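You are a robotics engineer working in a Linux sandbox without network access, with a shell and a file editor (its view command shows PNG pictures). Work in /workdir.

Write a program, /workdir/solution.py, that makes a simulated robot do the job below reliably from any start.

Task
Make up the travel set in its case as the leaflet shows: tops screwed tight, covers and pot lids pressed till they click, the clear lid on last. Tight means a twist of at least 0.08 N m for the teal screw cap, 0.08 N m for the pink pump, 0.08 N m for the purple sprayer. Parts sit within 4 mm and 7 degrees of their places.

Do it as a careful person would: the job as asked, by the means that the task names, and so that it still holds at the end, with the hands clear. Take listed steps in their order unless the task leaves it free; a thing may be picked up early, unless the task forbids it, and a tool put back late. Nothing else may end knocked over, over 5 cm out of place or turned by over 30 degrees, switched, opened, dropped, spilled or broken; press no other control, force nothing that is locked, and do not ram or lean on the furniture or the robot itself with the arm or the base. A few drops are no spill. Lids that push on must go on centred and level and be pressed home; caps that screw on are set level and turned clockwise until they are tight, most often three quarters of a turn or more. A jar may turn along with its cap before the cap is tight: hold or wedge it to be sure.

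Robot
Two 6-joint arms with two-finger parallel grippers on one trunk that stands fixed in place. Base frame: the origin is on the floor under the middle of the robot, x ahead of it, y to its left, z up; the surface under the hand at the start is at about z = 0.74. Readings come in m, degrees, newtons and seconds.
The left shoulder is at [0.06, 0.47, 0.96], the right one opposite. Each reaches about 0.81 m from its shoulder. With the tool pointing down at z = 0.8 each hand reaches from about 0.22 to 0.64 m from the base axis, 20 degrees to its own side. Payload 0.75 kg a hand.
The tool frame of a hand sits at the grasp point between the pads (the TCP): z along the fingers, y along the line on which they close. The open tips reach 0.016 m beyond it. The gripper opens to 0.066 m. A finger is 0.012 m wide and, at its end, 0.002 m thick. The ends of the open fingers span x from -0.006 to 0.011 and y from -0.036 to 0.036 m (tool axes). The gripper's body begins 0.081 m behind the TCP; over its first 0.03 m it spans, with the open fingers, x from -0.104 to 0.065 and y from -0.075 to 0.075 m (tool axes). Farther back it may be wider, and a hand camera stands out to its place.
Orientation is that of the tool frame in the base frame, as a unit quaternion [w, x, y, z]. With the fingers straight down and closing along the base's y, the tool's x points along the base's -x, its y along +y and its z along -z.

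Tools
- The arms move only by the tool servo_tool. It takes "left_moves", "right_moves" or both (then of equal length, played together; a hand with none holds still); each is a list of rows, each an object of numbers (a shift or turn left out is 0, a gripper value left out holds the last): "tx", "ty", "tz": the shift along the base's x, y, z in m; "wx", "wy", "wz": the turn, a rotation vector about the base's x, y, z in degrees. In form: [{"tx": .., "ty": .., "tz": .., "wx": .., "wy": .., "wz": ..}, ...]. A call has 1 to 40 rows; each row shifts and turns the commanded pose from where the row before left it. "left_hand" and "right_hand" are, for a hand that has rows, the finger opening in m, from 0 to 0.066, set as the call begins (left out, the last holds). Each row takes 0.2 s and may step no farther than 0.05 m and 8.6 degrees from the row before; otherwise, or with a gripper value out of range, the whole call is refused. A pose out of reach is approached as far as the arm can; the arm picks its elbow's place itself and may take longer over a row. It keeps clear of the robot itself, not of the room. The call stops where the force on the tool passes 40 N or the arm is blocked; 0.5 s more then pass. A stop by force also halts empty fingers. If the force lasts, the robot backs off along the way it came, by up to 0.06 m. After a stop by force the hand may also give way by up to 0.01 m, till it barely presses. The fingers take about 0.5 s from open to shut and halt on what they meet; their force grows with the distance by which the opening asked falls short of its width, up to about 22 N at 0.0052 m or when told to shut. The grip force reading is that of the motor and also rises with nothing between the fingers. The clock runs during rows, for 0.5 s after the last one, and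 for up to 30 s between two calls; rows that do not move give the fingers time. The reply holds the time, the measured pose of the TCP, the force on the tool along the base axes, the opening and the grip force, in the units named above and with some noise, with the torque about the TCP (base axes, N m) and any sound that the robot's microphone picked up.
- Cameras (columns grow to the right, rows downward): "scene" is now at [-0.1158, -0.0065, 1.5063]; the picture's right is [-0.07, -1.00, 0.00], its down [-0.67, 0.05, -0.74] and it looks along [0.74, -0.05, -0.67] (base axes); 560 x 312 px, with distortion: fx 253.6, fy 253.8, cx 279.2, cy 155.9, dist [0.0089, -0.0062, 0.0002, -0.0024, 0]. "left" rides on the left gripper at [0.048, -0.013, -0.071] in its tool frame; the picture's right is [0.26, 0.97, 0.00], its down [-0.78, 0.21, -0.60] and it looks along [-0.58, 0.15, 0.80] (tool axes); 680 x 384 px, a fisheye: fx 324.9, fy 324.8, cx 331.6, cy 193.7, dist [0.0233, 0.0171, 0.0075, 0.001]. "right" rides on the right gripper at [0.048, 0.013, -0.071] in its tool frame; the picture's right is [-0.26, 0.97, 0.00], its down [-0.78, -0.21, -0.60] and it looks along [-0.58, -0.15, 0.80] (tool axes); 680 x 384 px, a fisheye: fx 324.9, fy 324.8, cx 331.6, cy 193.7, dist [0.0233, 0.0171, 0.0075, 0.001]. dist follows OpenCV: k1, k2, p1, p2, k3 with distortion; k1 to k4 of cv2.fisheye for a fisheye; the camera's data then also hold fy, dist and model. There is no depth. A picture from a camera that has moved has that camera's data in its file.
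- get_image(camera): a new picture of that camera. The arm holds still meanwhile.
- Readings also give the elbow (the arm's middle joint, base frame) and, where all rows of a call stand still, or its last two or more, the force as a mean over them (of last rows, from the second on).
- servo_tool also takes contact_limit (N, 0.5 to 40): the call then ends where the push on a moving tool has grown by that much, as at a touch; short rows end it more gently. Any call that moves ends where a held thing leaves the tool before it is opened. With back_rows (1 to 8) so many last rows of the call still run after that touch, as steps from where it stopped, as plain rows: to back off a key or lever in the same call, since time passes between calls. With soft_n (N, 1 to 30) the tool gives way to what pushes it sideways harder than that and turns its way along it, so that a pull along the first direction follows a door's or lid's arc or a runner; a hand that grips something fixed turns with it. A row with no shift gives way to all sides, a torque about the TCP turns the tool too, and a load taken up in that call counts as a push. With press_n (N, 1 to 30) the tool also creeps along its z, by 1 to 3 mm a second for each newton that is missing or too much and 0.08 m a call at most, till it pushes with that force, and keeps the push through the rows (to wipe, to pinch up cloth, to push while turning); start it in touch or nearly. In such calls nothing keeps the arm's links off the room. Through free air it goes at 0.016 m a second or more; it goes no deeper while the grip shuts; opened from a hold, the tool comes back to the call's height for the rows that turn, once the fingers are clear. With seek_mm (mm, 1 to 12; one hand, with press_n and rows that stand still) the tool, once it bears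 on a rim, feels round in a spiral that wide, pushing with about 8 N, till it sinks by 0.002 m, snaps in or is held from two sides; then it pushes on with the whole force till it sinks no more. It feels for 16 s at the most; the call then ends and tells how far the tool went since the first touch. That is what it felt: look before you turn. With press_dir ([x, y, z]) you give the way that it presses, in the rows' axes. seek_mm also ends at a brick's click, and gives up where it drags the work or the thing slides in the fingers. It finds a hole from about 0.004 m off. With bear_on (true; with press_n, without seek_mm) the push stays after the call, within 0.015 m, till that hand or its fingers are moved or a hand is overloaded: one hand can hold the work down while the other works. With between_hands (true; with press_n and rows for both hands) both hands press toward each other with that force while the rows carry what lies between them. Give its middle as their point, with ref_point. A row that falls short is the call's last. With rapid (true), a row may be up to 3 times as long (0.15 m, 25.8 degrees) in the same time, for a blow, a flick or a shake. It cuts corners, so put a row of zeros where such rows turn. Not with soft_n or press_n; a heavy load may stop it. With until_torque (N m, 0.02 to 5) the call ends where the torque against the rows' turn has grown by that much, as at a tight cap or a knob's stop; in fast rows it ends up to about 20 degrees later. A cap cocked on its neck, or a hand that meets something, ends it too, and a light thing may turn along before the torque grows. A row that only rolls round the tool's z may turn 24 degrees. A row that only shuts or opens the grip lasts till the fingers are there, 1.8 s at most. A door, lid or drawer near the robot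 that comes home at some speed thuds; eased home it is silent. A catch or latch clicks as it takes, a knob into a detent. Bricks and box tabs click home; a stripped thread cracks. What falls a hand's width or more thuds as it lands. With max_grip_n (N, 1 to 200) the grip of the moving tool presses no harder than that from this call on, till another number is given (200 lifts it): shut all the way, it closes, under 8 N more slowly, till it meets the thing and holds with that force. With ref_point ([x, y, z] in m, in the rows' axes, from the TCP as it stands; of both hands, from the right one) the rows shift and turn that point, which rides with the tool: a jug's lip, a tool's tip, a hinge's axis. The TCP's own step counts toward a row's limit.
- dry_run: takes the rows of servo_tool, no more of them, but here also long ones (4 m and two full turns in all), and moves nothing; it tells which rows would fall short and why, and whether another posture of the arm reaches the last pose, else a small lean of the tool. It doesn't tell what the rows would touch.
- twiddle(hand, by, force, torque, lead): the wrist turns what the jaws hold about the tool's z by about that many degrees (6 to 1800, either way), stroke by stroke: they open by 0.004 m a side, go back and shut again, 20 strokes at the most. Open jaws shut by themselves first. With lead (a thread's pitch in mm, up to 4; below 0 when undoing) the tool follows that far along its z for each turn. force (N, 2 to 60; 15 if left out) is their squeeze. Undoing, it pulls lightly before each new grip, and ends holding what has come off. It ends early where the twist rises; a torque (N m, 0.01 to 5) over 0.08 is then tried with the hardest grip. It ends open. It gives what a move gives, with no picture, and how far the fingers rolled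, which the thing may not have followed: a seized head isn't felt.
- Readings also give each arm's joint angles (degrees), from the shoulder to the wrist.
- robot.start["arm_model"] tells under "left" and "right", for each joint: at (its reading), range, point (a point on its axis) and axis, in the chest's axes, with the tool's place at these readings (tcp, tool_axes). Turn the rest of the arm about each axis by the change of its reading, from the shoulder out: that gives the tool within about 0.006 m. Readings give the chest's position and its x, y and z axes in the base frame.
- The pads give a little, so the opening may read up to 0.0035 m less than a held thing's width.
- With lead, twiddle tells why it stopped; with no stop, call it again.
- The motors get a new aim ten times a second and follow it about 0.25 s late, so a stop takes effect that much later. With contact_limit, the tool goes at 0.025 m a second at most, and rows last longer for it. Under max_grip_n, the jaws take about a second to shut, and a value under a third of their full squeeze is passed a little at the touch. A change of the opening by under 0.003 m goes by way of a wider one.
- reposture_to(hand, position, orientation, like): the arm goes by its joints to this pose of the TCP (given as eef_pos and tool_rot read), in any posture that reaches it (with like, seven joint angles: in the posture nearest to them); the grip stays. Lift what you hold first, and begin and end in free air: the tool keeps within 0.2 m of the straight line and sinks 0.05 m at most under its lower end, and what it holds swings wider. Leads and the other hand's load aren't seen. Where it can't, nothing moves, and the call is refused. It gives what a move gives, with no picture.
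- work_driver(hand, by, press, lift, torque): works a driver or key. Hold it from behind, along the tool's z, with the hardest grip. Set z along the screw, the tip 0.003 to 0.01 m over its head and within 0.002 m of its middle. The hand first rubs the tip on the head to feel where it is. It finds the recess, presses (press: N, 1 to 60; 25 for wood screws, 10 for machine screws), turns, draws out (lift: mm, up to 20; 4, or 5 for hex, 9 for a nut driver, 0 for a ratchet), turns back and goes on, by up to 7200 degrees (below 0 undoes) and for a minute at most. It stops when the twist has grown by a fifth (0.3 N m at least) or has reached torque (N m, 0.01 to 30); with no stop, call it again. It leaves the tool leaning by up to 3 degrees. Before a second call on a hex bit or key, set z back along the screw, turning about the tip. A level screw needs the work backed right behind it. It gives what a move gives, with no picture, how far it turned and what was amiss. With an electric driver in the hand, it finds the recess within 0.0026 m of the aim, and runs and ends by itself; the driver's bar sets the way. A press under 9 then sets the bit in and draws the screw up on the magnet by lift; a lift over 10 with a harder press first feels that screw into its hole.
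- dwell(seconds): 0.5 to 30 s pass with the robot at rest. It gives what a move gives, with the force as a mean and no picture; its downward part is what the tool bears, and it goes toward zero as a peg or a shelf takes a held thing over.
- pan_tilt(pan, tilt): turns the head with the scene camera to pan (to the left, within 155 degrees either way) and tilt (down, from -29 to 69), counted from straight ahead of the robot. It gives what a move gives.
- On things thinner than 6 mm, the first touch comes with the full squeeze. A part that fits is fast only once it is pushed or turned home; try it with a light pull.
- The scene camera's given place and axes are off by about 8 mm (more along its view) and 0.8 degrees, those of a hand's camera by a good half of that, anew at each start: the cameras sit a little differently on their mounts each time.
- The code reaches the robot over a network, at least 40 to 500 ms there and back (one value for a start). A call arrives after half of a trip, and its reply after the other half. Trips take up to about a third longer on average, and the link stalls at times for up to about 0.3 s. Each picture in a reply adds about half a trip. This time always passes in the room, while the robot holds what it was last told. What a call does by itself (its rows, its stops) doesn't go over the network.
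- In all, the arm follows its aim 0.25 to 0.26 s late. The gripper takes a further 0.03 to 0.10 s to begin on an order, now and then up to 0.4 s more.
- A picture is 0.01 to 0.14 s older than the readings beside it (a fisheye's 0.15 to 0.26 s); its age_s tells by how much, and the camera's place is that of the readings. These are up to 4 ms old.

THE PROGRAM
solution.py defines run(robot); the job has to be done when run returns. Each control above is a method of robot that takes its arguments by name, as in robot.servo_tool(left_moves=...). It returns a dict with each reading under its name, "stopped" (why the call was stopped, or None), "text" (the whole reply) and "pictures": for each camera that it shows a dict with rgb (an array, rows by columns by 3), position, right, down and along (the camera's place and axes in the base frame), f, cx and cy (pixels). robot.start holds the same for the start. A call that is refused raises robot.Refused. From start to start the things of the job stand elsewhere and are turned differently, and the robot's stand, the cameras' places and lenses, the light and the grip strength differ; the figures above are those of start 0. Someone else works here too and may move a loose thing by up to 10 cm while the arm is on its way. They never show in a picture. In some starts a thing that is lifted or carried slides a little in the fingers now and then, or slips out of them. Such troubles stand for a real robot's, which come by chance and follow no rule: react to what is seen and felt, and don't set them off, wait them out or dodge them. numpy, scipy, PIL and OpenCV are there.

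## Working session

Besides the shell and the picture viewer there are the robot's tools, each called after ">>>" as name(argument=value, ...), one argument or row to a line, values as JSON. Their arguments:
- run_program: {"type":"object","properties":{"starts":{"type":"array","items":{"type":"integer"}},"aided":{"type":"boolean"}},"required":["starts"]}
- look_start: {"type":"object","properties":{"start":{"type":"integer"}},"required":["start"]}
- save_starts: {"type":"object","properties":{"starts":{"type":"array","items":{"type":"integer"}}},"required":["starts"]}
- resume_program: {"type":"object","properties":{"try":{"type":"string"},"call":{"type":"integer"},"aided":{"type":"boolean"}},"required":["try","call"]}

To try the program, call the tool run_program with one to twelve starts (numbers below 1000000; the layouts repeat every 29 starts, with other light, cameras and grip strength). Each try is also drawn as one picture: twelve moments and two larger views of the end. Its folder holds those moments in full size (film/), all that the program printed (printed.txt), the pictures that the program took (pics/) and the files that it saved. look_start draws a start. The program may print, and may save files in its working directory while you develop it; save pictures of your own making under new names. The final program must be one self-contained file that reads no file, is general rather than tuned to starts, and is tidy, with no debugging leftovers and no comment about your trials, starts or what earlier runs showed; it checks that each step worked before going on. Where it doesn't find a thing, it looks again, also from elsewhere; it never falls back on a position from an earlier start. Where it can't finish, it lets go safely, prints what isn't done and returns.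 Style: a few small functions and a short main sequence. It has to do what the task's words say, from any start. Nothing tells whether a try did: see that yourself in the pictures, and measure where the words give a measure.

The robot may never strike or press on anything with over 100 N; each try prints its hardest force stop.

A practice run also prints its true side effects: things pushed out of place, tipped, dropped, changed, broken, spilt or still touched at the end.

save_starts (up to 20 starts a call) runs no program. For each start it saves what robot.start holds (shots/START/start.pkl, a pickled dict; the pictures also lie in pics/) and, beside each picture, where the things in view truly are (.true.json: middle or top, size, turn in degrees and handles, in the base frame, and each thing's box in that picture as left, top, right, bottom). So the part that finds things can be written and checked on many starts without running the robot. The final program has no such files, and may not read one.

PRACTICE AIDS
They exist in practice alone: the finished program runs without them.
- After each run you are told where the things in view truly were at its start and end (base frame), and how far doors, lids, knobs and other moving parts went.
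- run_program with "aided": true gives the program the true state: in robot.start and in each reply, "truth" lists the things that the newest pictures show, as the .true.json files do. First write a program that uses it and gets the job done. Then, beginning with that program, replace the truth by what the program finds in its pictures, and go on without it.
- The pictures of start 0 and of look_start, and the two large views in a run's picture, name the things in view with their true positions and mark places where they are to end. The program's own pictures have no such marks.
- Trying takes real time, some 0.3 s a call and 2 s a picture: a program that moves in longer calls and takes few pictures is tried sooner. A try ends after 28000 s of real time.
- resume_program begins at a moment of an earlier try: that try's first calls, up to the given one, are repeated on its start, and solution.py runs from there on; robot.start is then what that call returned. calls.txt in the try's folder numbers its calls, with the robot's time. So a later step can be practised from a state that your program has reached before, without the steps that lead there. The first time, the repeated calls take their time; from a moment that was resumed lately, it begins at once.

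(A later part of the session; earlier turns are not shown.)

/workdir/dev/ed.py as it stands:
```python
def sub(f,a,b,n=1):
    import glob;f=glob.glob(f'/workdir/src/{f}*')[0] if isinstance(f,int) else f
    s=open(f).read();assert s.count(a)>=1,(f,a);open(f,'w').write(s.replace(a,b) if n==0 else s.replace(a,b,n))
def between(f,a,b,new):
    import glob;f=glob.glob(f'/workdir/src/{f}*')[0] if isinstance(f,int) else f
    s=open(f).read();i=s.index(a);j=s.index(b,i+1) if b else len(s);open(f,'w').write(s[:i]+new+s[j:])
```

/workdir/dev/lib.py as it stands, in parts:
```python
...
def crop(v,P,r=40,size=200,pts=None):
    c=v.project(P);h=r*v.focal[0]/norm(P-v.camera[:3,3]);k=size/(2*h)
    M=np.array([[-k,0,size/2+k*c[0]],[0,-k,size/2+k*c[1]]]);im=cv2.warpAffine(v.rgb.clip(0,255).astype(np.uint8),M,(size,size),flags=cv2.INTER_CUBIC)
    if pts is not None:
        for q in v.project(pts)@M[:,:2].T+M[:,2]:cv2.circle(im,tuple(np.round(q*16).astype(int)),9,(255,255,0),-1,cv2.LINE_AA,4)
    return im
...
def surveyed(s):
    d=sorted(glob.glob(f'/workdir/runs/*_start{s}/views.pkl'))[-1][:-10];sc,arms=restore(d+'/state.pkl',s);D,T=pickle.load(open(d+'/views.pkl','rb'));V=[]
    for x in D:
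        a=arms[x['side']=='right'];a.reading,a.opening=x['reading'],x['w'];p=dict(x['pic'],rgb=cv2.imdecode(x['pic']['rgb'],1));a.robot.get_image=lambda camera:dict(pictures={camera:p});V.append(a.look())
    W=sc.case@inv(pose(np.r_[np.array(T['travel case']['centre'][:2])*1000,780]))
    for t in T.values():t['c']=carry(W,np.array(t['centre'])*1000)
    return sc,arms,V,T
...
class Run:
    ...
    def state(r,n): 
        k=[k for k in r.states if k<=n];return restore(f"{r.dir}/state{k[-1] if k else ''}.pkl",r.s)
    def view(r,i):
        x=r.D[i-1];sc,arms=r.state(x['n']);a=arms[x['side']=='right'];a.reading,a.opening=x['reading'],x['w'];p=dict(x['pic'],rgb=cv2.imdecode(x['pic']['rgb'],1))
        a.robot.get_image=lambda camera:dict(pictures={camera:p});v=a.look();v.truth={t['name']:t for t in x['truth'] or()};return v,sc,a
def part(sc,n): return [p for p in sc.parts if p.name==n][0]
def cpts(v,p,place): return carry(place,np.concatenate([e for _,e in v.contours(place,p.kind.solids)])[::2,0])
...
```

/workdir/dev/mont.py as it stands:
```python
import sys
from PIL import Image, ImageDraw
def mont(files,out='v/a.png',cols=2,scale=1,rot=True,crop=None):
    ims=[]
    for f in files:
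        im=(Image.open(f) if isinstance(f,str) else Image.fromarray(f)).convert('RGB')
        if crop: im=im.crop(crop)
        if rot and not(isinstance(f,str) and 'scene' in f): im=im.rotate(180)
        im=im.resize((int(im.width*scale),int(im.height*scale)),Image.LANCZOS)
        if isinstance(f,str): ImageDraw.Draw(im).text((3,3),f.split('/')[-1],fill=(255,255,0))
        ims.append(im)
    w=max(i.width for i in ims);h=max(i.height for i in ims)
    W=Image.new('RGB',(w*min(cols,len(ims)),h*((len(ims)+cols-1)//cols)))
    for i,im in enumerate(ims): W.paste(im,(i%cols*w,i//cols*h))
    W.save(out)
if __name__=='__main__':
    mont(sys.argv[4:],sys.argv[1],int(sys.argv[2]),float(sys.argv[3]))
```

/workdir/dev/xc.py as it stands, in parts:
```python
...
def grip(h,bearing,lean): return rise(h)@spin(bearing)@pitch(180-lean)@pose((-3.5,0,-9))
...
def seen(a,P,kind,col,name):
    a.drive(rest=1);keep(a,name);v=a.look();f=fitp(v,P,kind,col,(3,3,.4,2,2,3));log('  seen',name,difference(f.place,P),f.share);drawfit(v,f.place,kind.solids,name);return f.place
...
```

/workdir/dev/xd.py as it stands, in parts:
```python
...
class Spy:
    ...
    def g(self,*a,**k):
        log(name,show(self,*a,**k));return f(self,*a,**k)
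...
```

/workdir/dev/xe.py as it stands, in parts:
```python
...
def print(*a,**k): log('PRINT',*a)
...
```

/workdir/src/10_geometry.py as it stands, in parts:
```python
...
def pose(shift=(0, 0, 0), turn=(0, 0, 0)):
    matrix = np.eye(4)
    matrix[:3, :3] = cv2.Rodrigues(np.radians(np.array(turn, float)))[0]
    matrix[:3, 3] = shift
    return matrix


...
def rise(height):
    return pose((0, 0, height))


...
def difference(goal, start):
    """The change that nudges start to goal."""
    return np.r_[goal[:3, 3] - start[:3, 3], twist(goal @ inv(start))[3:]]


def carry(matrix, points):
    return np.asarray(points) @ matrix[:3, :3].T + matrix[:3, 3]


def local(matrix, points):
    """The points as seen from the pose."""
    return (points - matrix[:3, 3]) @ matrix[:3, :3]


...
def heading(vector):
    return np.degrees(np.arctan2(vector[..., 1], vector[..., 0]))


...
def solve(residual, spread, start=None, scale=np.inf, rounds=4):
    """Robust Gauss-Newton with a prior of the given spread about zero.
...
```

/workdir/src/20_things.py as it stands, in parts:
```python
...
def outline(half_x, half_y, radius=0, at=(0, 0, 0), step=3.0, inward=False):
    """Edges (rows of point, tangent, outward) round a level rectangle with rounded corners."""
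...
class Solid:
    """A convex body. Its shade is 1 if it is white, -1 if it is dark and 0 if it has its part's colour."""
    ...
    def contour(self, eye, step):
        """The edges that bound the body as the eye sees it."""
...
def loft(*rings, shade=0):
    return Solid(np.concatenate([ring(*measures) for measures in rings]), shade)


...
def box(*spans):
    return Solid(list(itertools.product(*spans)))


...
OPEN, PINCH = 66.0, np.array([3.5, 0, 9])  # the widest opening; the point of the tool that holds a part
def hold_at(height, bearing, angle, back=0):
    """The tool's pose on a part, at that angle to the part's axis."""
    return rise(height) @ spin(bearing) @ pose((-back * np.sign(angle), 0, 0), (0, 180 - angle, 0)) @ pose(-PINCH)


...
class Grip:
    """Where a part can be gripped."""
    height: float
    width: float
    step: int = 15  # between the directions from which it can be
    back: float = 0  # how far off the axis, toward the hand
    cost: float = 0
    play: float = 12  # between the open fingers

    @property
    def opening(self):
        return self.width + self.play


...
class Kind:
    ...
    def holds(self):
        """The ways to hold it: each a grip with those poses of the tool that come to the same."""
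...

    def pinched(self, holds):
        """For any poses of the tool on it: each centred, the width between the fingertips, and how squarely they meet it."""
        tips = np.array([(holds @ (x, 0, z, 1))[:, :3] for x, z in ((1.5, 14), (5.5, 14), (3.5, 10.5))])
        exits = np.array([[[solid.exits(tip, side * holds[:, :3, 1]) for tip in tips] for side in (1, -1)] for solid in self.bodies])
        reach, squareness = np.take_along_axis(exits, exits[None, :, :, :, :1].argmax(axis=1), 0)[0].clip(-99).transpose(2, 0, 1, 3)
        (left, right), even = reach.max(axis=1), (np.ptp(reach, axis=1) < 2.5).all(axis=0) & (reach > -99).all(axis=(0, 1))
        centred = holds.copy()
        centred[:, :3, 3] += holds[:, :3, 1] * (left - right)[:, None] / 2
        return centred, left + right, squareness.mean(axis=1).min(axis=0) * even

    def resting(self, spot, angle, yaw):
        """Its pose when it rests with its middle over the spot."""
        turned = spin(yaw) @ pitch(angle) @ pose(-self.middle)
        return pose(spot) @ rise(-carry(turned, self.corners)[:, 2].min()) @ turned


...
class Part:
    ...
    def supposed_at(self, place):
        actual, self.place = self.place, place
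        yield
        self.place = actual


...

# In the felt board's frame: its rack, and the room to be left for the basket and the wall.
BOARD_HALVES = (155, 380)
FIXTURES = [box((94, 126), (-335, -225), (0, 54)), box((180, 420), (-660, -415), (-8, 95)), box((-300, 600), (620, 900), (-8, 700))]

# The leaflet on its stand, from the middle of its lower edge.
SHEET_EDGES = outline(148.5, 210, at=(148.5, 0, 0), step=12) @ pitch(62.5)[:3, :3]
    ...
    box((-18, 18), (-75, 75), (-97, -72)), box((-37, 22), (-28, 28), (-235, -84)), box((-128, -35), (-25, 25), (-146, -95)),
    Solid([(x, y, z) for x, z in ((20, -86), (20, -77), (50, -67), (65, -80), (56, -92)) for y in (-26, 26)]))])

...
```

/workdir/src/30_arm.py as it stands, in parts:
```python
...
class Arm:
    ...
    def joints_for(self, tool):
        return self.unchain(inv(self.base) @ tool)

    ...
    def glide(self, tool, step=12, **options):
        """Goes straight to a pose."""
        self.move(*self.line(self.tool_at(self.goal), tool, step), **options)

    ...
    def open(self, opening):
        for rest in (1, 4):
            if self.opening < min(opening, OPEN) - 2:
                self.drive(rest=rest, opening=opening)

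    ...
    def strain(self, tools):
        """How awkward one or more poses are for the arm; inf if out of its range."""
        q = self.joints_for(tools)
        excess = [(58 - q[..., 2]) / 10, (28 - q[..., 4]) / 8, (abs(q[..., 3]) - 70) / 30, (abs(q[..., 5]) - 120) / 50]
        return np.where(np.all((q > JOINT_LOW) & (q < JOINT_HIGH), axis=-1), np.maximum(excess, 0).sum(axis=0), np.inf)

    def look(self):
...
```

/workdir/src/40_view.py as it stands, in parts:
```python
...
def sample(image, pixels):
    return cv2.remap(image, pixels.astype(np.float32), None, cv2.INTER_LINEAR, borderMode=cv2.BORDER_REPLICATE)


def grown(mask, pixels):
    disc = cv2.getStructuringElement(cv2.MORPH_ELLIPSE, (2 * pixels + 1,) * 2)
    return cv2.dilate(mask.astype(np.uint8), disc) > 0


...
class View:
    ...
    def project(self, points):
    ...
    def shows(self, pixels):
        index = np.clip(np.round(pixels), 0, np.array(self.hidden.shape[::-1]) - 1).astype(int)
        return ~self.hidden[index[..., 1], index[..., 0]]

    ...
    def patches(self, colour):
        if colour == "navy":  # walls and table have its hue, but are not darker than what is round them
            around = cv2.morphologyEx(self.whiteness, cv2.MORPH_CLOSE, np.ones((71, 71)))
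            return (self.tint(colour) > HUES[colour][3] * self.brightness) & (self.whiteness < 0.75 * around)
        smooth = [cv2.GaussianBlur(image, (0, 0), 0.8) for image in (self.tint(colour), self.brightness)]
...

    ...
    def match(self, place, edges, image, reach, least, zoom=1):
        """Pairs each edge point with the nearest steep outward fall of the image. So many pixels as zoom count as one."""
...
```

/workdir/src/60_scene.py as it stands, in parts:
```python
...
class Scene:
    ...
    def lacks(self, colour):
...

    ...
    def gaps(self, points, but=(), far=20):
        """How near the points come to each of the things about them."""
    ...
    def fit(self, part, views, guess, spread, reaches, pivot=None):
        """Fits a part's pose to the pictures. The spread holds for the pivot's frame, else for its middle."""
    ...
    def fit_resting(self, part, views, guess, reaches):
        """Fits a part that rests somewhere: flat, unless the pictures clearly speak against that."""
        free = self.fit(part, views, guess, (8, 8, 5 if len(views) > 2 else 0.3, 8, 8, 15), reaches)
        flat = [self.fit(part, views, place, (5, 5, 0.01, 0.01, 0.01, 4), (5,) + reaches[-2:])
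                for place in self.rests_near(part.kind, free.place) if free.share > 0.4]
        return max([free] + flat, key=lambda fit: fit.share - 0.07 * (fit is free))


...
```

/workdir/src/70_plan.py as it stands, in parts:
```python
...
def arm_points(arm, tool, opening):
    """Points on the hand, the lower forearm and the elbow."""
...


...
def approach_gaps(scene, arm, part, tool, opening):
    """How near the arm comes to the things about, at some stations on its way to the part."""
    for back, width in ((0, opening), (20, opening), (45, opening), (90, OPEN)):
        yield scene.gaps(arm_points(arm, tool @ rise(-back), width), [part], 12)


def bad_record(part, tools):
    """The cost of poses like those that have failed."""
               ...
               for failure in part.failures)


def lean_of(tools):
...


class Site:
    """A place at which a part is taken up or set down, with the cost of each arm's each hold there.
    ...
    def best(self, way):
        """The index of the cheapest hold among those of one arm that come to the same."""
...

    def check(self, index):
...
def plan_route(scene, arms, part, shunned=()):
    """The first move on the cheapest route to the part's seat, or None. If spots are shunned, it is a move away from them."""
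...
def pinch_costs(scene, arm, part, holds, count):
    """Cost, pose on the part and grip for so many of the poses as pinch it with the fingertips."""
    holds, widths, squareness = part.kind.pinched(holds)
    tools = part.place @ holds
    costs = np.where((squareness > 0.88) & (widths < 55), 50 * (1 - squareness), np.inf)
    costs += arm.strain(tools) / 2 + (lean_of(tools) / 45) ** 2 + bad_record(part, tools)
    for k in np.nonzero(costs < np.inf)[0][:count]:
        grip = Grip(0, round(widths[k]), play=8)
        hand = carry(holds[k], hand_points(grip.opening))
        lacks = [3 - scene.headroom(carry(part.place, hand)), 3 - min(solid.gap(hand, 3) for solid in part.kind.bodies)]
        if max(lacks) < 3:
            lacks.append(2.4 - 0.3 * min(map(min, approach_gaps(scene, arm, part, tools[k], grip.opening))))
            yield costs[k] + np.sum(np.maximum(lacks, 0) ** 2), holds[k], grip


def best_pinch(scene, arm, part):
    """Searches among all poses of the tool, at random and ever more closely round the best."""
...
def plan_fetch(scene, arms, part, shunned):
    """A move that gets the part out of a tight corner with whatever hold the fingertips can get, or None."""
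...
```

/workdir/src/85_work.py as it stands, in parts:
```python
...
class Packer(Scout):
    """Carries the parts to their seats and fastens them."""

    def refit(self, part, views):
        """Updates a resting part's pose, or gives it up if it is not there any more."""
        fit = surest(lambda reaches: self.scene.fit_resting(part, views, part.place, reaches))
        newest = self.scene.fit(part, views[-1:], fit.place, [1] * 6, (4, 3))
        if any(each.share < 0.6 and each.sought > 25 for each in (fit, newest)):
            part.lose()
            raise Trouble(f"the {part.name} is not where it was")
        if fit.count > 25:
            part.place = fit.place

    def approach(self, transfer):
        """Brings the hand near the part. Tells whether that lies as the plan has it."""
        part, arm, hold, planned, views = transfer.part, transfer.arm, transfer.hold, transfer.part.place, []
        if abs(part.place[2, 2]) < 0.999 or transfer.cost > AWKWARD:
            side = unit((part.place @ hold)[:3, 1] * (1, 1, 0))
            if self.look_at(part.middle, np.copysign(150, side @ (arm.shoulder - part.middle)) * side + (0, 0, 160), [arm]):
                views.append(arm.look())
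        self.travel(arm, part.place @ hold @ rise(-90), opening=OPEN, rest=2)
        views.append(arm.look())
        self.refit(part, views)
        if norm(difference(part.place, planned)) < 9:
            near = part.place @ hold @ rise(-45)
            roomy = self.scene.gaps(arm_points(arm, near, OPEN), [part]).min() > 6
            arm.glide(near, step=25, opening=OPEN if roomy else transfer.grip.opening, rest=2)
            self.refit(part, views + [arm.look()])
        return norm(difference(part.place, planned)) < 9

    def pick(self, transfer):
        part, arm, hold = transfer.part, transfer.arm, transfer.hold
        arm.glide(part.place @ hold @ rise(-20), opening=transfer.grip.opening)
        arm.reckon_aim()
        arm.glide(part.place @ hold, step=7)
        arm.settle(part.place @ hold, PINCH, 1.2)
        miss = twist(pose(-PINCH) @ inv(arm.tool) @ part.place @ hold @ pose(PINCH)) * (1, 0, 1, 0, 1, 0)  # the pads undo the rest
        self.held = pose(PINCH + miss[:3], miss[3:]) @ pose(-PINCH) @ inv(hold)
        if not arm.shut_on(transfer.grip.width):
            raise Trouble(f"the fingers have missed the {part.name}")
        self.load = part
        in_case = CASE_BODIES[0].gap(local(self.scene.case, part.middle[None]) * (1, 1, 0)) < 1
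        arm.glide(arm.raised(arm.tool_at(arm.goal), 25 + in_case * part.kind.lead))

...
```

View /workdir/v/a.png

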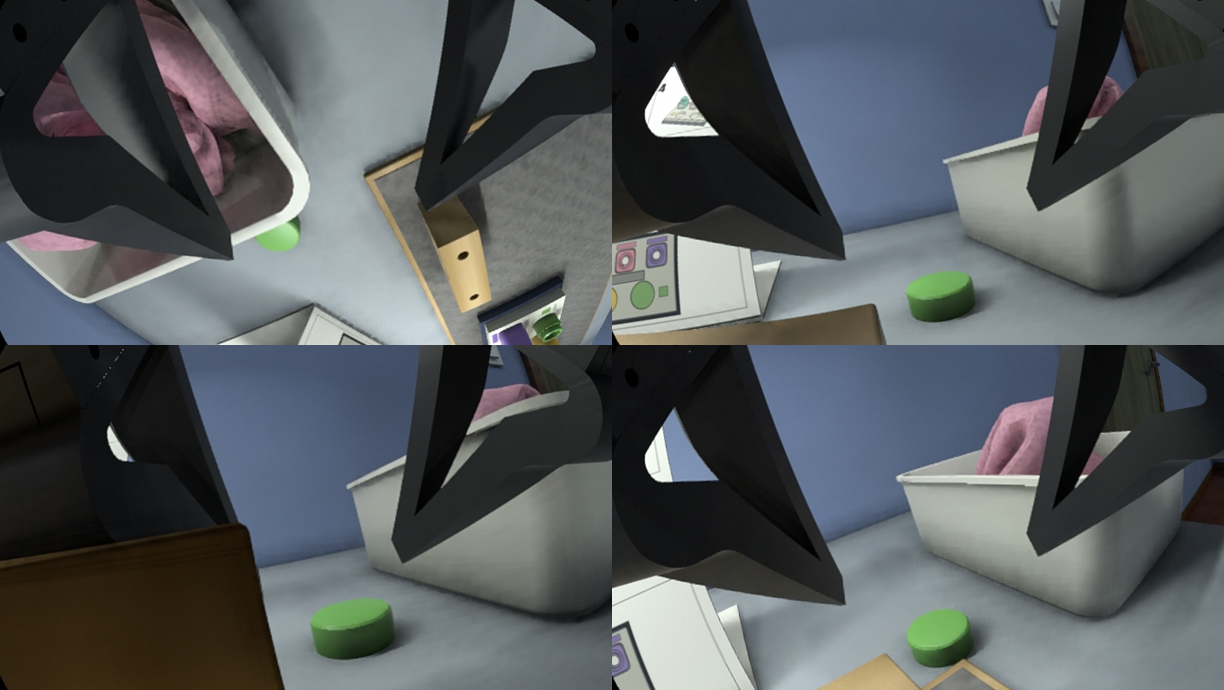

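```bash
cd /workdir; cat > /tmp/t.py <<'EOF'
exec(open('/workdir/dev/lib.py').read())
r=Run('043_start24');sc,arms=r.state(739);p=part(sc,'green pot lid')
def d(t):
    if not t:return None
    T=t.part.place@t.hold
    return f"{t.arm.side} h{t.grip.height} w{t.grip.width} lean {lean_of(T):.0f} head {heading(T[:3,2]):.0f} cost {t.cost:.1f} fin {t.final} strain {t.arm.strain(T):.1f} q {t.arm.joints_for(T).round()} pinch {carry(t.hold,PINCH)} gaps {[round(g.min()) for g in approach_gaps(sc,t.arm,t.part,T,t.grip.opening)]}"
print(p.place[:3,3]);print(d(plan_route(sc,arms,p)));t=plan_fetch(sc,arms,p,());print(d(t))
T=p.place@t.hold
print([round(sc.gaps(arm_points(t.arm,T@rise(-b),47),[p]).min()) for b in range(0,91,5)])
S=Site(sc,arms,p,p.place);c0=S.costs.copy()
idx=np.argwhere(c0<14);o=[]
for i in map(tuple,idx):
    S.check(i);T=S.tools[i[1:]];o.append((S.costs[i],c0[i],lean_of(T),heading(T[:3,2]),T[2,0],arms[i[0]].strain(T),[round(g.min()) for g in approach_gaps(sc,arms[i[0]],p,T,51)]))
for x in sorted(o,key=first)[:14]:print(np.round(x[:6],1),x[6])
EOF
python /tmp/t.py
```

```text
[ 695.54 -192.98  740.  ]
None
right h0 w39 lean 55 head -5 cost 28.4 fin False strain 0.2 q [ 32.  64.  59. -76.  30.  95.] pinch [-3.25  0.3  13.29] gaps [-2, -1, -2, 10]
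[-2, -1, -1, 0, -1, -1, -1, -2, -2, -2, -2, -2, -2, -2, -1, 3, 7, 9, 10]
[ inf  4.3 40.  13.2  0.6  1.4] [-26, -18, -16, -8]
[ inf  4.8 40.  28.2  0.6  1.8] [-40, -29, -24, -21]
[ inf  3.8 40.  43.2  0.6  0.9] [-44, -42, -36, -23]
[ inf  4.9 30.  13.2  0.5  2.8] [-26, -17, -13, -8]
[ inf  4.1 40.  -1.8 -0.6  1.2] [-19, -6, -2, 5]
[ inf  3.7 40.  13.2 -0.6  0.8] [-23, -19, -15, -7]
[ inf  3.8 40.  28.2 -0.6  0.9] [-40, -30, -26, -21]
[ inf  3.8 40.  43.2 -0.6  0.9] [-40, -41, -33, -25]
[ inf  3.7 50.  -1.8 -0.8  0.2] [-11, -4, -1, 10]
[ inf  4.3 50.  43.2 -0.8  0.7] [-51, -43, -40, -33]
[ inf  4.6 50.  58.2 -0.8  1.1] [-51, -50, -46, -37]
[ inf  7.2 60.  43.2 -0.9  1.6] [-45, -46, -38, -30]
[ inf  6.2 60.  58.2 -0.9  0.8] [-51, -51, -51, -50]
```

```bash
cd /workdir; cat > /tmp/t.py <<'EOF'
exec(open('/workdir/dev/lib.py').read())
ims=[];seen=set()
for d in sorted(glob.glob('runs/04[0-3]_start*'))[::-1]:
    s=int(d.split('start')[1])
    if s in seen or not glob.glob(d+'/state.pkl'):continue
    seen.add(s);r=Run(d[5:]);sc,arms=r.state(0)
    c=carry(sc.board,(280,-500,80));best=None
    for i in range(19,28):
        v,_,a=r.view(i);P=carry(sc.board,np.mgrid[180:420:20,-660:-415:20,80:81].reshape(3,-1).T);k=v.shows(v.project(P)).sum()-norm(v.eye-c)/10
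        if best is None or k>best[0]:best=k,v
    v=best[1];G=np.mgrid[480:120:-1.5,-360:-720:-1.5,82:83].squeeze().transpose(1,2,0);px=v.project(carry(sc.board,G));im=sample(v.raw,px)*v.shows(px)[...,None].astype(np.uint8)
    cv2.rectangle(im,(int(55/1.5),int(60/1.5)),(int(300/1.5),int(300/1.5)),(255,0,0));cv2.putText(im,str(s),(3,14),0,.5,(255,255,0));ims.append(im)
    if len(ims)==15:break
mont(ims,'v/a.png',5,1)
EOF
python /tmp/t.py
```

```text
(no output)
```

View /workdir/v/a.png

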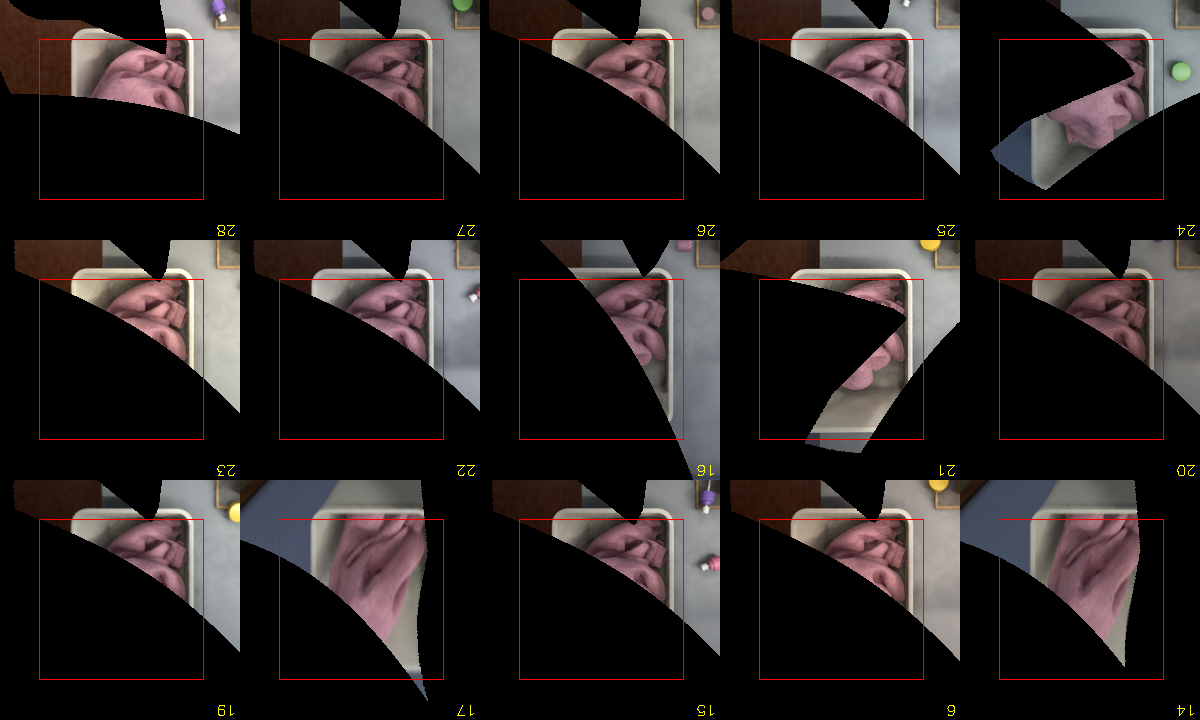

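```bash
cd /workdir; cat > /tmp/t.py <<'EOF'
exec(open('/workdir/dev/lib.py').read())
V=[]
for pat,idx in (('043_start24',[127,128]+list(range(19,28))),('04*_start21',range(19,28)),('04*_start17',range(19,28)),('043_start16',range(19,28)),('043_start28',range(19,28))):
    r=Run(pat)
    for i in idx:
        v,sc,a=r.view(i);sc0,_=r.state(0);V.append((v,sc0.board))
E0=outline(120,90,20,step=6)
def model(x):
    return E0[:,0]+np.sign(E0[:,0])*0+ (E0[:,2]>0.01)*np.r_[x[1],x[3],0]+(E0[:,2]<-.01)*np.r_[x[0],x[2],0]+(285,-520,82+x[4])
x=np.zeros(5)
for reach in (25,18,12,8,5,3,3):
    G=[]
    for v,B in V:
        E=E0.copy();E[:,0]=model(x);m=v.match(B,E,v.whiteness,reach,3)
        k=[np.argmin(norm(E[:,0]-p,axis=1)) for p in m.points]
        if len(k)>5:G.append((v,B,k,m))
    x,e,_=solve(lambda x:np.concatenate([np.sum((v.project(carry(B,model(x)[k]))-m.pixels)*m.normals,axis=1) for v,B,k,m in G]),[30]*5,x,reach/4)
    print(x,len(e),np.median(abs(e)))
print(model(x).min(0),model(x).max(0))
r=Run('043_start24');ims=[];B=r.state(0)[0].board
def edges(s): 
    return np.concatenate([np.linspace(a,b,15) for a,b in itertools.combinations(s.points,2) if (abs(a-b)>1e-6).sum()==1])
for i in (127,128,129,21):
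    v,sc,a=r.view(i);im=v.raw.copy()
    for q in v.project(carry(B,np.r_[model(x),edges(FIXTURES[0]),model(x+(20,-20,20,-20,0))*(1,1,0)+(0,0,-8)])):cv2.circle(im,tuple(np.round(q).astype(int)),1,(255,0,0),-1)
    ims.append(im)
mont(ims,'v/a.png',2,1)
EOF
python /tmp/t.py
```

```text
[-1.15  3.34 -2.32  0.88 -0.5 ] 815 0.5605787557089752
[-1.17  3.38 -2.31  0.91 -0.49] 817 0.5568489205482433
[-1.17  3.49 -2.31  0.94 -0.45] 817 0.5401163681858627
[-1.17  3.59 -2.3   0.98 -0.39] 817 0.5195581036737655
[-1.15  3.58 -2.27  1.   -0.28] 816 0.4915788885892344
[-1.14  3.65 -2.25  1.01 -0.17] 801 0.46561069340407885
[-1.15  3.92 -2.25  1.01 -0.15] 799 0.4520423242770007
[ 163.85 -612.25   81.85] [ 408.92 -428.99   81.85]
```

View /workdir/v/a.png

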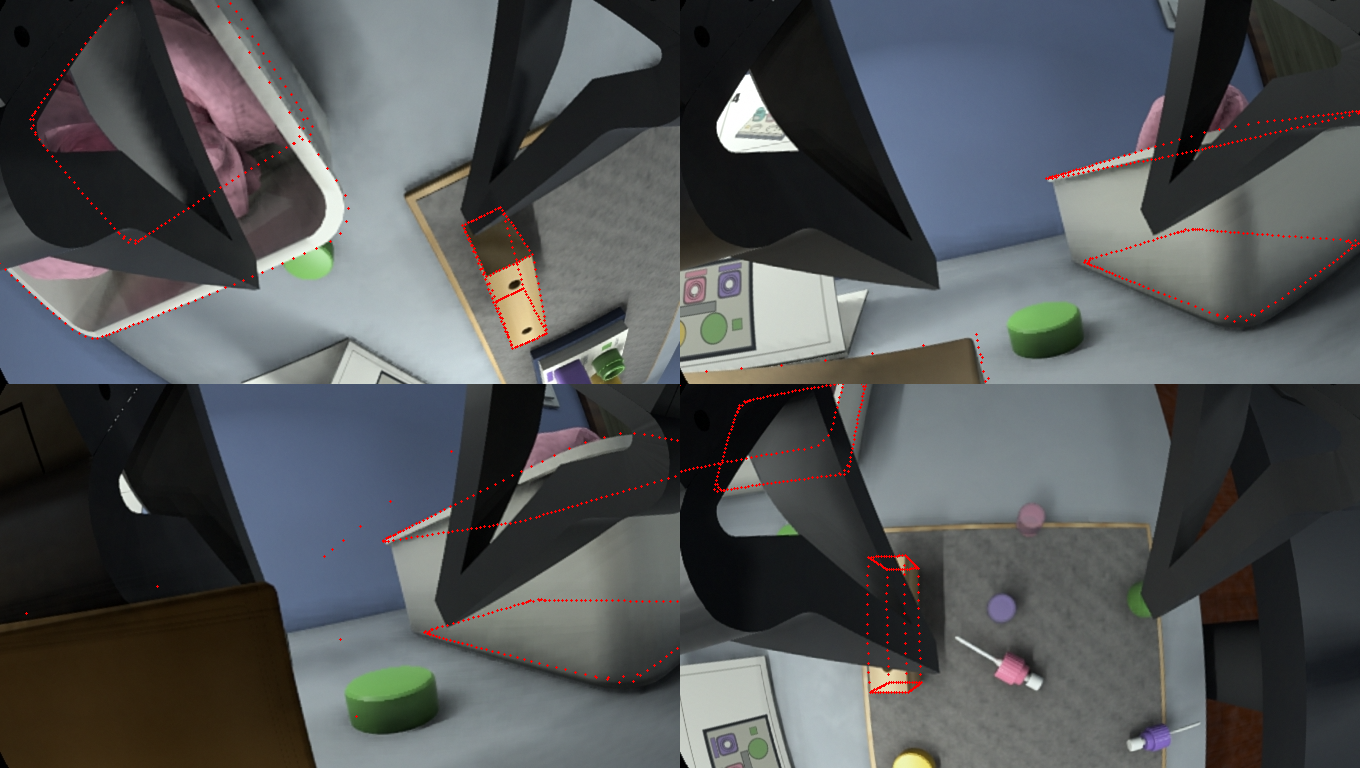

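```bash
cd /workdir; grep -h "check_hold" runs/04*/log.txt | grep -o " w[0-9.]*" | awk '{printf "%.0f\n", substr($1,2)*2}' | sort -n | uniq -c | head -8; cat > /tmp/t.py <<'EOF'
exec(open('/workdir/dev/lib.py').read())
r=Run('043_start25');ims=[]
for i in (37,40,43):
    v,sc,a=r.view(i);sc,_=r.state(80);p=part(sc,'teal bottle')
    free=sc.fit(p,[v],p.place,(8,8,.3,8,8,15),(4,3,3));fl=sc.fit(p,[v],p.place,(5,5,.01,.01,.01,4),(5,3,3))
    print(free.share,difference(free.place,p.place),fl.share,fl.count,difference(fl.place,p.place),[round(sc.fit_resting(p,[v],p.place,R).share,2) for R in((4,3,3),(9,5,3,3),(18,10,6,3,3))])
    ims+=[crop(v,p.middle,60,400,cpts(v,p,p.place))]
mont(ims,'v/a.png',3,1)
EOF
python /tmp/t.py
```

```text
      2 0
      1 1
      1 22
      2 26
     36 27
     11 28
      1 31
      2 32
0.8389830508474576 [-0.53 -0.53 -0.07  0.01  0.56 -0.2 ] 0.8067226890756303 96 [-0.17 -0.58 -0.    0.    0.   -0.25] [0.81, 0.81, 0.97]
0.7796610169491526 [-0.39 -0.57 -0.07  0.06  0.74  0.29] 0.7416666666666667 89 [ 0.05 -0.69 -0.    0.    0.    0.22] [0.74, 0.74, 0.89]
0.8487394957983193 [-0.57 -0.86 -0.07 -0.02  0.66 -0.28] 0.8151260504201681 97 [-0.14 -0.9  -0.    0.    0.   -0.28] [0.82, 0.82, 0.97]
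```

View /workdir/v/a.png

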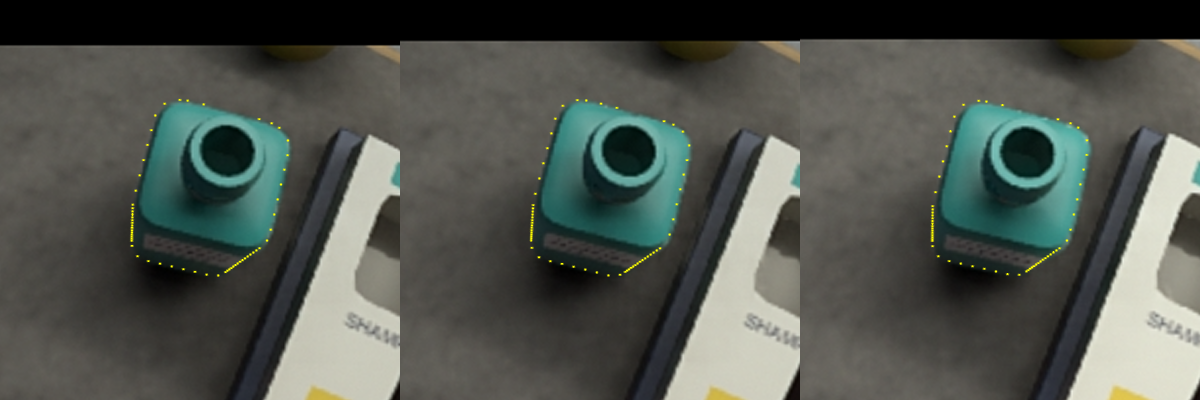

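```bash
cd /workdir; cat > /tmp/e.py <<'EOF'
exec(open('/workdir/dev/ed.py').read())
sub(60,"(8, 8, 5 if len(views) > 2 else 0.3, 8, 8, 15), reaches)","(8, 8, 5, 8, 8, 15) if len(views) > 2 else (8, 8, 0.3, 0.01, 0.01, 15), reaches)")
sub(60,"flat, unless the pictures clearly speak against that.","flat, unless several pictures clearly speak against that.")
between(85,"        if norm(difference(part.place, planned)) < 9:","    def pick","""        self.surprised = not self.surprised and norm(difference(part.place, planned)) > 9
        if self.surprised:
            return False
        near = part.place @ hold @ rise(-45)
        roomy = self.scene.gaps(arm_points(arm, near, OPEN), [part]).min() > 6
        arm.glide(near, step=25, opening=OPEN if roomy else transfer.grip.opening, rest=2)
        self.refit(part, views + [arm.look()])
        return norm(difference(part.place, planned)) < 15

""")
sub(85,'''fastens them."""

''','''fastens them."""

    surprised = False  # whether the last approach was broken off for a new plan

''')
between(20,"# In the felt board's frame","# The leaflet on","""# In the felt board's frame: its rack, the basket with its towel, and the wall.
BOARD_HALVES = (155, 380)
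FIXTURES = [box((94, 126), (-335, -225), (0, 54)),
            Solid(loft((-8, 110, 79, 20), (83, 123, 92, 20), (135, 80, 55, 30)).points + (286.5, -520.5, 0)),
            box((-300, 600), (620, 900), (-8, 700))]

""")
sub(20,"for y in (-26, 26)","for y in (-36, 36)")
sub(70,'''            lacks.append(2.4 - 0.3 * min(map(min, approach_gaps(scene, arm, part, tools[k], grip.opening))))
            yield costs[k] + np.sum(np.maximum(lacks, 0) ** 2), holds[k], grip
''','''            gap = min(map(min, approach_gaps(scene, arm, part, tools[k], grip.opening)))
            if gap > 0:
                yield costs[k] + np.sum(np.maximum(lacks + [2.4 - 0.3 * gap], 0) ** 2), holds[k], grip
''')
EOF
python /tmp/e.py; grep -h "check_hold" runs/0[23]*/log.txt | grep -o " w[0-3]\.[0-9]*" | sort | uniq -c | tr '\n' ' '
cat > /tmp/t.py <<'EOF'
exec(open('/workdir/dev/lib.py').read())
r=Run('043_start24');sc,arms=r.state(739);p=part(sc,'green pot lid')
def d(t):
    if not t:return None
    T=t.part.place@t.hold
    return f"{t.arm.side} h{t.grip.height} w{t.grip.width} lean {lean_of(T):.0f} head {heading(T[:3,2]):.0f} cost {t.cost:.1f} fin {t.final} strain {t.arm.strain(T):.1f} q {t.arm.joints_for(T).round()} pinch {carry(t.hold,PINCH)} y {t.hold[:3,1]} gaps {[round(g.min()) for g in approach_gaps(sc,t.arm,t.part,T,t.grip.opening)]}"
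print(p.place[:3,3]);print(d(plan_route(sc,arms,p)));t=plan_fetch(sc,arms,p,());print(d(t))
ims=[];B=sc.board
for i in (127,128,129,136):
    v,sc,a=r.view(i);im=v.raw.copy()
    for q in v.project(carry(B,FIXTURES[1].contour(local(B,v.eye),5)[:,0])):cv2.circle(im,tuple(np.round(q).astype(int)),1,(255,0,0),-1)
    ims.append(im)
mont(ims,'v/a.png',2,0.7)
EOF
python /tmp/t.py; ls dev
```

```text
      1  w2.2 [ 695.54 -192.98  740.  ]
None
None
L
a20.py
a21.py
a22.py
a23.py
a24.py
a25.py
a26.py
a27.py
a28.py
a29.py
a30.py
an1.py
an10.py
an1b.py
an2.py
an3.py
an4.py
an5.py
an6.py
an7.py
an8.py
an9.py
b1.py
b2.py
b3.py
b4.py
b5.py
b6.py
b7.py
b8.py
b9.py
base.py
c1.py
c2.py
c3.py
c4.py
c5.py
c6.py
c7.py
c8.py
c9.py
cal13.pkl
cal13_old.pkl
cam.py
d1.py
d2.py
d3.py
d4.py
e1.py
e10.py
e11.py
e12.py
e13.py
e2.py
e3.py
e4.py
e5.py
e6.py
e7.py
e8.py
e9.py
ed.py
fing.pkl
h1.py
h2.py
k1.py
k2.py
k3.pkl
k3.py
k4.py
k5.py
k6.py
k7.py
k8.py
k9.py
lg
lib.py
mk
mont.py
see.py
sm
tr.pkl
xc.py
xd.py
xe.py
xp.py
xq.py
```

View /workdir/v/a.png

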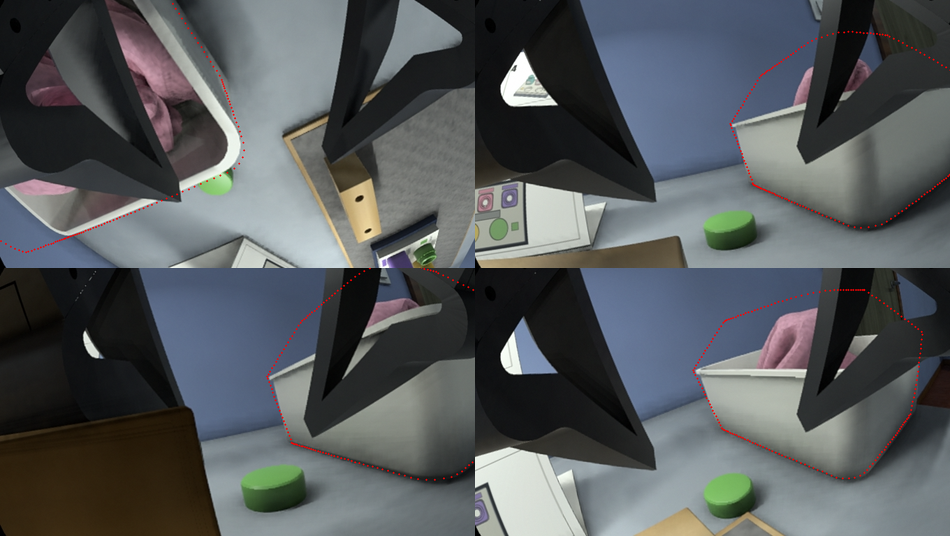

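```bash
cd /workdir; cat > /tmp/t.py <<'EOF'
exec(open('/workdir/dev/lib.py').read())
r=Run('043_start24');sc,arms=r.state(739);p=part(sc,'green pot lid');a=arms[1];B=sc.board
# carve towel
G=np.mgrid[170:405:4,-606:-432:4,84:160:4].reshape(3,-1).T;keep=np.ones(len(G),bool)
for rr,idx in((r,[127,128]+list(range(10,28))),(Run('04*_start17'),range(10,28)),(Run('04*_start21'),range(10,28))):
  Bb=rr.state(0)[0].board
  for i in idx:
    v,_,_=rr.view(i);px=v.project(carry(Bb,G));m=grown(v.patches('pink'),3)|grown(v.hidden,6);ix=np.clip(np.round(px),0,(679,383)).astype(int);keep&=m[ix[:,1],ix[:,0]]
for z in range(84,160,8):
    K=G[keep&(G[:,2]==z)]
    if len(K):print(z,K.min(0),K.max(0))
FIXTURES[1]=Solid(loft((-8, 110, 79, 20), (83, 123, 92, 20)).points + (286.5, -520.5, 0))
for side in (1,-1):
  print('camera','under' if side>0 else 'over')
  for lean in range(25,66,5):
    row=[]
    for h in range(-30,31,5):
        T=p.place@pose((0,0,0),(0,0,-heading(p.place[:,0])))@hold_at(10.5,h if side>0 else h+180,lean*side)
        g=min(map(min,approach_gaps(sc,a,p,T,51)));s=a.strain(T);row.append(f'{g:3.0f}/{s:3.1f}')
    print(lean,*row)
EOF
python /tmp/t.py
```

```text
84 [ 186 -606   84] [ 402 -442   84]
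92 [ 186 -606   92] [ 402 -442   92]
100 [ 190 -606  100] [ 402 -442  100]
108 [ 186 -606  108] [ 402 -446  108]
116 [ 178 -606  116] [ 402 -446  116]
124 [ 170 -606  124] [ 402 -458  124]
132 [ 170 -606  132] [ 402 -470  132]
140 [ 170 -606  140] [ 402 -470  140]
148 [ 170 -606  148] [ 402 -478  148]
156 [ 170 -606  156] [ 402 -450  156]
camera under
25   2/inf   0/inf  -1/inf  -1/inf  -6/inf -10/inf -13/inf -13/inf -13/inf -13/inf -13/inf -13/inf -13/inf
30   5/inf   1/inf  -1/inf  -3/inf  -4/inf  -9/inf -13/inf -17/inf -18/inf -18/inf -18/inf -18/inf -18/inf
35   6/inf   4/inf  -1/inf  -3/inf  -5/inf  -7/inf -13/1.9 -17/1.6 -21/1.4 -22/1.3 -22/1.2 -22/1.2 -22/1.2
40   2/inf   4/inf   2/inf  -3/inf  -6/inf  -8/1.5 -12/1.1 -17/0.8 -21/0.7 -25/0.8 -28/0.9 -28/0.9 -28/0.9
45  -2/inf  -0/inf  -0/inf  -1/inf  -6/1.3  -9/0.9 -12/0.5 -16/0.7 -21/1.0 -26/1.4 -29/1.7 -32/1.7 -33/1.5
50 -12/inf -12/inf -12/inf -12/inf -12/0.8 -11/0.4 -13/0.3 -17/1.0 -20/1.6 -25/inf -30/inf -33/inf -36/inf
55 -16/inf -15/inf -16/inf -16/inf -15/0.5 -13/0.2 -13/0.8 -17/1.6 -21/2.5 -24/inf -29/inf -34/inf -36/inf
60 -14/inf -16/inf -15/inf -15/inf -16/0.7 -14/0.7 -11/1.1 -17/2.1 -21/3.2 -25/inf -28/inf -33/inf -37/inf
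65 -15/inf -16/inf -14/inf -13/inf -11/0.9 -11/1.1 -10/1.5 -15/2.3 -22/inf -26/inf -29/inf -33/inf -36/inf
camera over
25 -13/inf -10/inf  -8/inf  -7/inf  -4/inf  -9/inf -13/inf -16/inf -16/inf -16/inf -16/inf -16/inf -16/inf
30 -16/inf -16/inf -14/inf -13/inf -10/inf  -7/inf -13/inf -17/inf -21/2.8 -21/2.8 -21/inf -21/inf -21/inf
35 -16/inf -16/inf -16/inf -13/inf -15/inf -10/inf -11/1.9 -17/1.8 -22/1.7 -26/1.8 -26/inf -26/inf -26/1.8
40 -14/inf -15/inf -15/inf -15/inf -13/inf  -9/1.3 -13/1.0 -15/0.9 -21/1.1 -26/1.5 -30/inf -32/inf -32/1.6
45 -16/inf -16/inf -15/inf -16/inf -15/1.1  -9/0.7 -13/0.3 -17/0.6 -19/1.4 -26/2.1 -30/2.8 -34/inf -36/2.3
50 -15/inf -16/inf -15/inf -14/inf -15/0.7  -7/0.2 -13/0.4 -17/1.0 -21/1.7 -23/inf -30/inf -34/inf -37/inf
55 -16/inf -15/inf -14/inf -14/inf -15/0.5  -6/0.2 -11/0.8 -17/1.7 -21/2.7 -25/inf -28/inf -34/inf -38/inf
60 -15/inf -16/inf -15/inf -16/inf -15/0.7  -6/0.7  -8/1.1 -16/2.0 -21/3.0 -25/inf -29/inf -32/inf -37/inf
65 -16/inf -16/inf -16/inf -16/inf -15/0.9 -15/1.1 -13/1.4 -15/1.9 -20/inf -26/inf -29/inf -33/inf -35/inf
```

```bash
cd /workdir; grep -h "pick \|approach " runs/0[34]*/log.txt | grep " [LR]0 " | cut -c1-80 | head -20; grep -l " [LR]0 a" runs/04*/log.txt; grep -h "pick \|approach " runs/0[34]*/log.txt | grep " [LR]-" | cut -c1-80 | head; cat > /tmp/e.py <<'EOF'
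exec(open('/workdir/dev/ed.py').read())
sub(20,"(135, 80, 55, 30)","(135, 70, 25, 25)")
sub(20,'''    play: float = 12  # between the open fingers
''','''    play: float = 12  # between the open fingers
    aside: float = 0  # how far off their middle the part is, till they shut
''')
sub(20,"return self.width + self.play","return self.width + self.play + 2 * round(abs(self.aside))")
between(20,"    def pinched(","    def resting",'''    def pinched(self, holds):
        """For any poses of the tool on it: how far it reaches toward either finger, and how well the fingertips meet it."""
        tips = np.array([(holds @ (x, 0, z, 1))[:, :3] for x, z in ((1.5, 14), (5.5, 14), (3.5, 10.5), (3.5, 7), (3.5, 4))])
        exits = np.array([[[solid.exits(tip, side * holds[:, :3, 1]) for tip in tips] for side in (1, -1)] for solid in self.bodies])
        reach, squareness = np.take_along_axis(exits, exits[None, :, :, :, :1].argmax(axis=1), 0)[0].clip(-99).transpose(2, 0, 1, 3)
        even = (np.ptp(reach[:, :3], axis=1) < 2.5).all(axis=0) & (reach[:, :3] > -99).all(axis=(0, 1))
        return *reach.max(axis=1), squareness[:, :3].mean(axis=1).min(axis=0) * even - 0.15 * np.mean(reach == -99, axis=(0, 1))

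''')
between(70,"    holds, widths, squareness = part.kind.pinched","        hand = carry(holds[k]",'''    left, right, fitness = part.kind.pinched(holds)
    leeway = (OPEN - 8 - left - right) / 2
    asides = np.clip((left - right) / 2, -leeway, leeway)
    holds[:, :3, 3] += holds[:, :3, 1] * ((left - right) / 2 - asides)[:, None]
    tools = part.place @ holds
    costs = np.where((fitness > 0.86) & (leeway > 0), 50 * (1 - fitness) + np.abs(asides) / 2, np.inf)
    costs += arm.strain(tools) / 2 + (lean_of(tools) / 45) ** 2 + bad_record(part, tools)
    for k in np.nonzero(costs < np.inf)[0][:count]:
        grip = Grip(0, round(left[k] + right[k]), play=8, aside=asides[k])
''')
sub(70,'''    """How near the arm comes to the things about, at some stations on its way to the part."""
    for back, width in ((0, opening), (20, opening), (45, opening), (90, OPEN)):
        yield scene.gaps(arm_points(arm, tool @ rise(-back), width), [part], 12)
''','''    """How near the arm comes to the things about, at some stations on its way to the part and up from it."""
    for back, up, width in ((0, 0, opening), (20, 0, opening), (45, 0, opening), (90, 0, OPEN), (0, 15, opening)):
        yield scene.gaps(arm_points(arm, rise(up) @ tool @ rise(-back), width), [part], 12)
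''')
sub(85,"self.held = pose(PINCH + miss[:3], miss[3:])","self.held = pose(PINCH + miss[:3] - (0, transfer.grip.aside, 0), miss[3:])")
EOF
python /tmp/e.py
cat > /tmp/t.py <<'EOF'
exec(open('/workdir/dev/lib.py').read())
import time
r=Run('043_start24');sc,arms=r.state(739);p=part(sc,'green pot lid')
def d(t):
    if not t:return None
    T=t.part.place@t.hold
    return f"{t.arm.side} h{t.grip.height} w{t.grip.width} aside {t.grip.aside:.1f} lean {lean_of(T):.0f} head {heading(T[:3,2]):.0f} cost {t.cost:.1f} fin {t.final} strain {t.arm.strain(T):.1f} q {t.arm.joints_for(T).round()} pinch {carry(t.hold,PINCH)} y {t.hold[:3,1]} gaps {[round(g.min()) for g in approach_gaps(sc,t.arm,t.part,T,t.grip.opening)]}"
for s in ((0,0,0),(1,1,0),(-1,-1,0),(1,-2,0)):
  with p.supposed_at(pose(s)@p.place):
    t0=time.time();print(best_pinch(sc,arms[1],p)[0]);t=plan_fetch(sc,arms,p,());print(d(t),time.time()-t0)
EOF
python /tmp/t.py
```

```text
976 pick yellow pot L0 a-17 l18>18 c23 @358,-80,t0
289 pick teal screw cap R0 a-22 l26>26 c28 @438,-36,t0
354 pick teal screw cap R0 a39 l39>39 c41 @438,-36,t0
397 pick teal screw cap R0 a39 l39>39 c39 @438,-36,t0
439 pick teal screw cap R0 a39 l39>39 c39 @438,-36,t0
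481 pick teal screw cap R0 a39 l39>39 c39 @438,-36,t0
523 pick teal screw cap R0 a39 l39>39 c39 @438,-36,t0
566 pick teal screw cap R0 a39 l39>39 c39 @438,-36,t0
608 pick teal screw cap R0 a39 l39>39 c39 @438,-36,t0
653 pick pink pump R0 a71 l22>22 c33 @436,-27,t88
622 pick pink pump R0 a19 l36>36 c25 @372,9,t88
1224 pick yellow pot L0 a-1 l13>13 c21 @350,20,t2
405 pick pink pump R0 a-19 l10>10 c32 @382,-80,t88
0 pick teal screw cap R0 a-22 l26>26 c27 @438,-36,t0
1391 pick green pot lid R0 a-33 l33>33 c22 @378,12,t0
438 pick pink pump R0 a-105 l34>34 c24 @337,-75,t88
850 pick pink cover R0 a-6 l8>8 c22 @358,-324,t0
679 pick purple sprayer R0 a-11 l39>39 c25 @345,70,t88
597 pick purple sprayer L0 a129 l45>45 c32 @318,52,t105
498 pick pink pump L0 a44 l42>42 c28 @335,-0,t88
runs/040_start10/log.txt
runs/040_start11/log.txt
runs/040_start12/log.txt
runs/040_start13/log.txt
runs/040_start14/log.txt
runs/040_start6/log.txt
runs/041_start14/log.txt
runs/042_start15/log.txt
runs/042_start16/log.txt
runs/042_start17/log.txt
runs/042_start20/log.txt
runs/043_start16/log.txt
runs/043_start22/log.txt
runs/043_start24/log.txt
120 pick purple sprayer L-14 a110 l29>5 c36 @320,42,t105
inf
None 1.7448270320892334
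inf
None 0.2204577922821045
inf
None 0.24526524543762207
inf
None 0.23218750953674316
```

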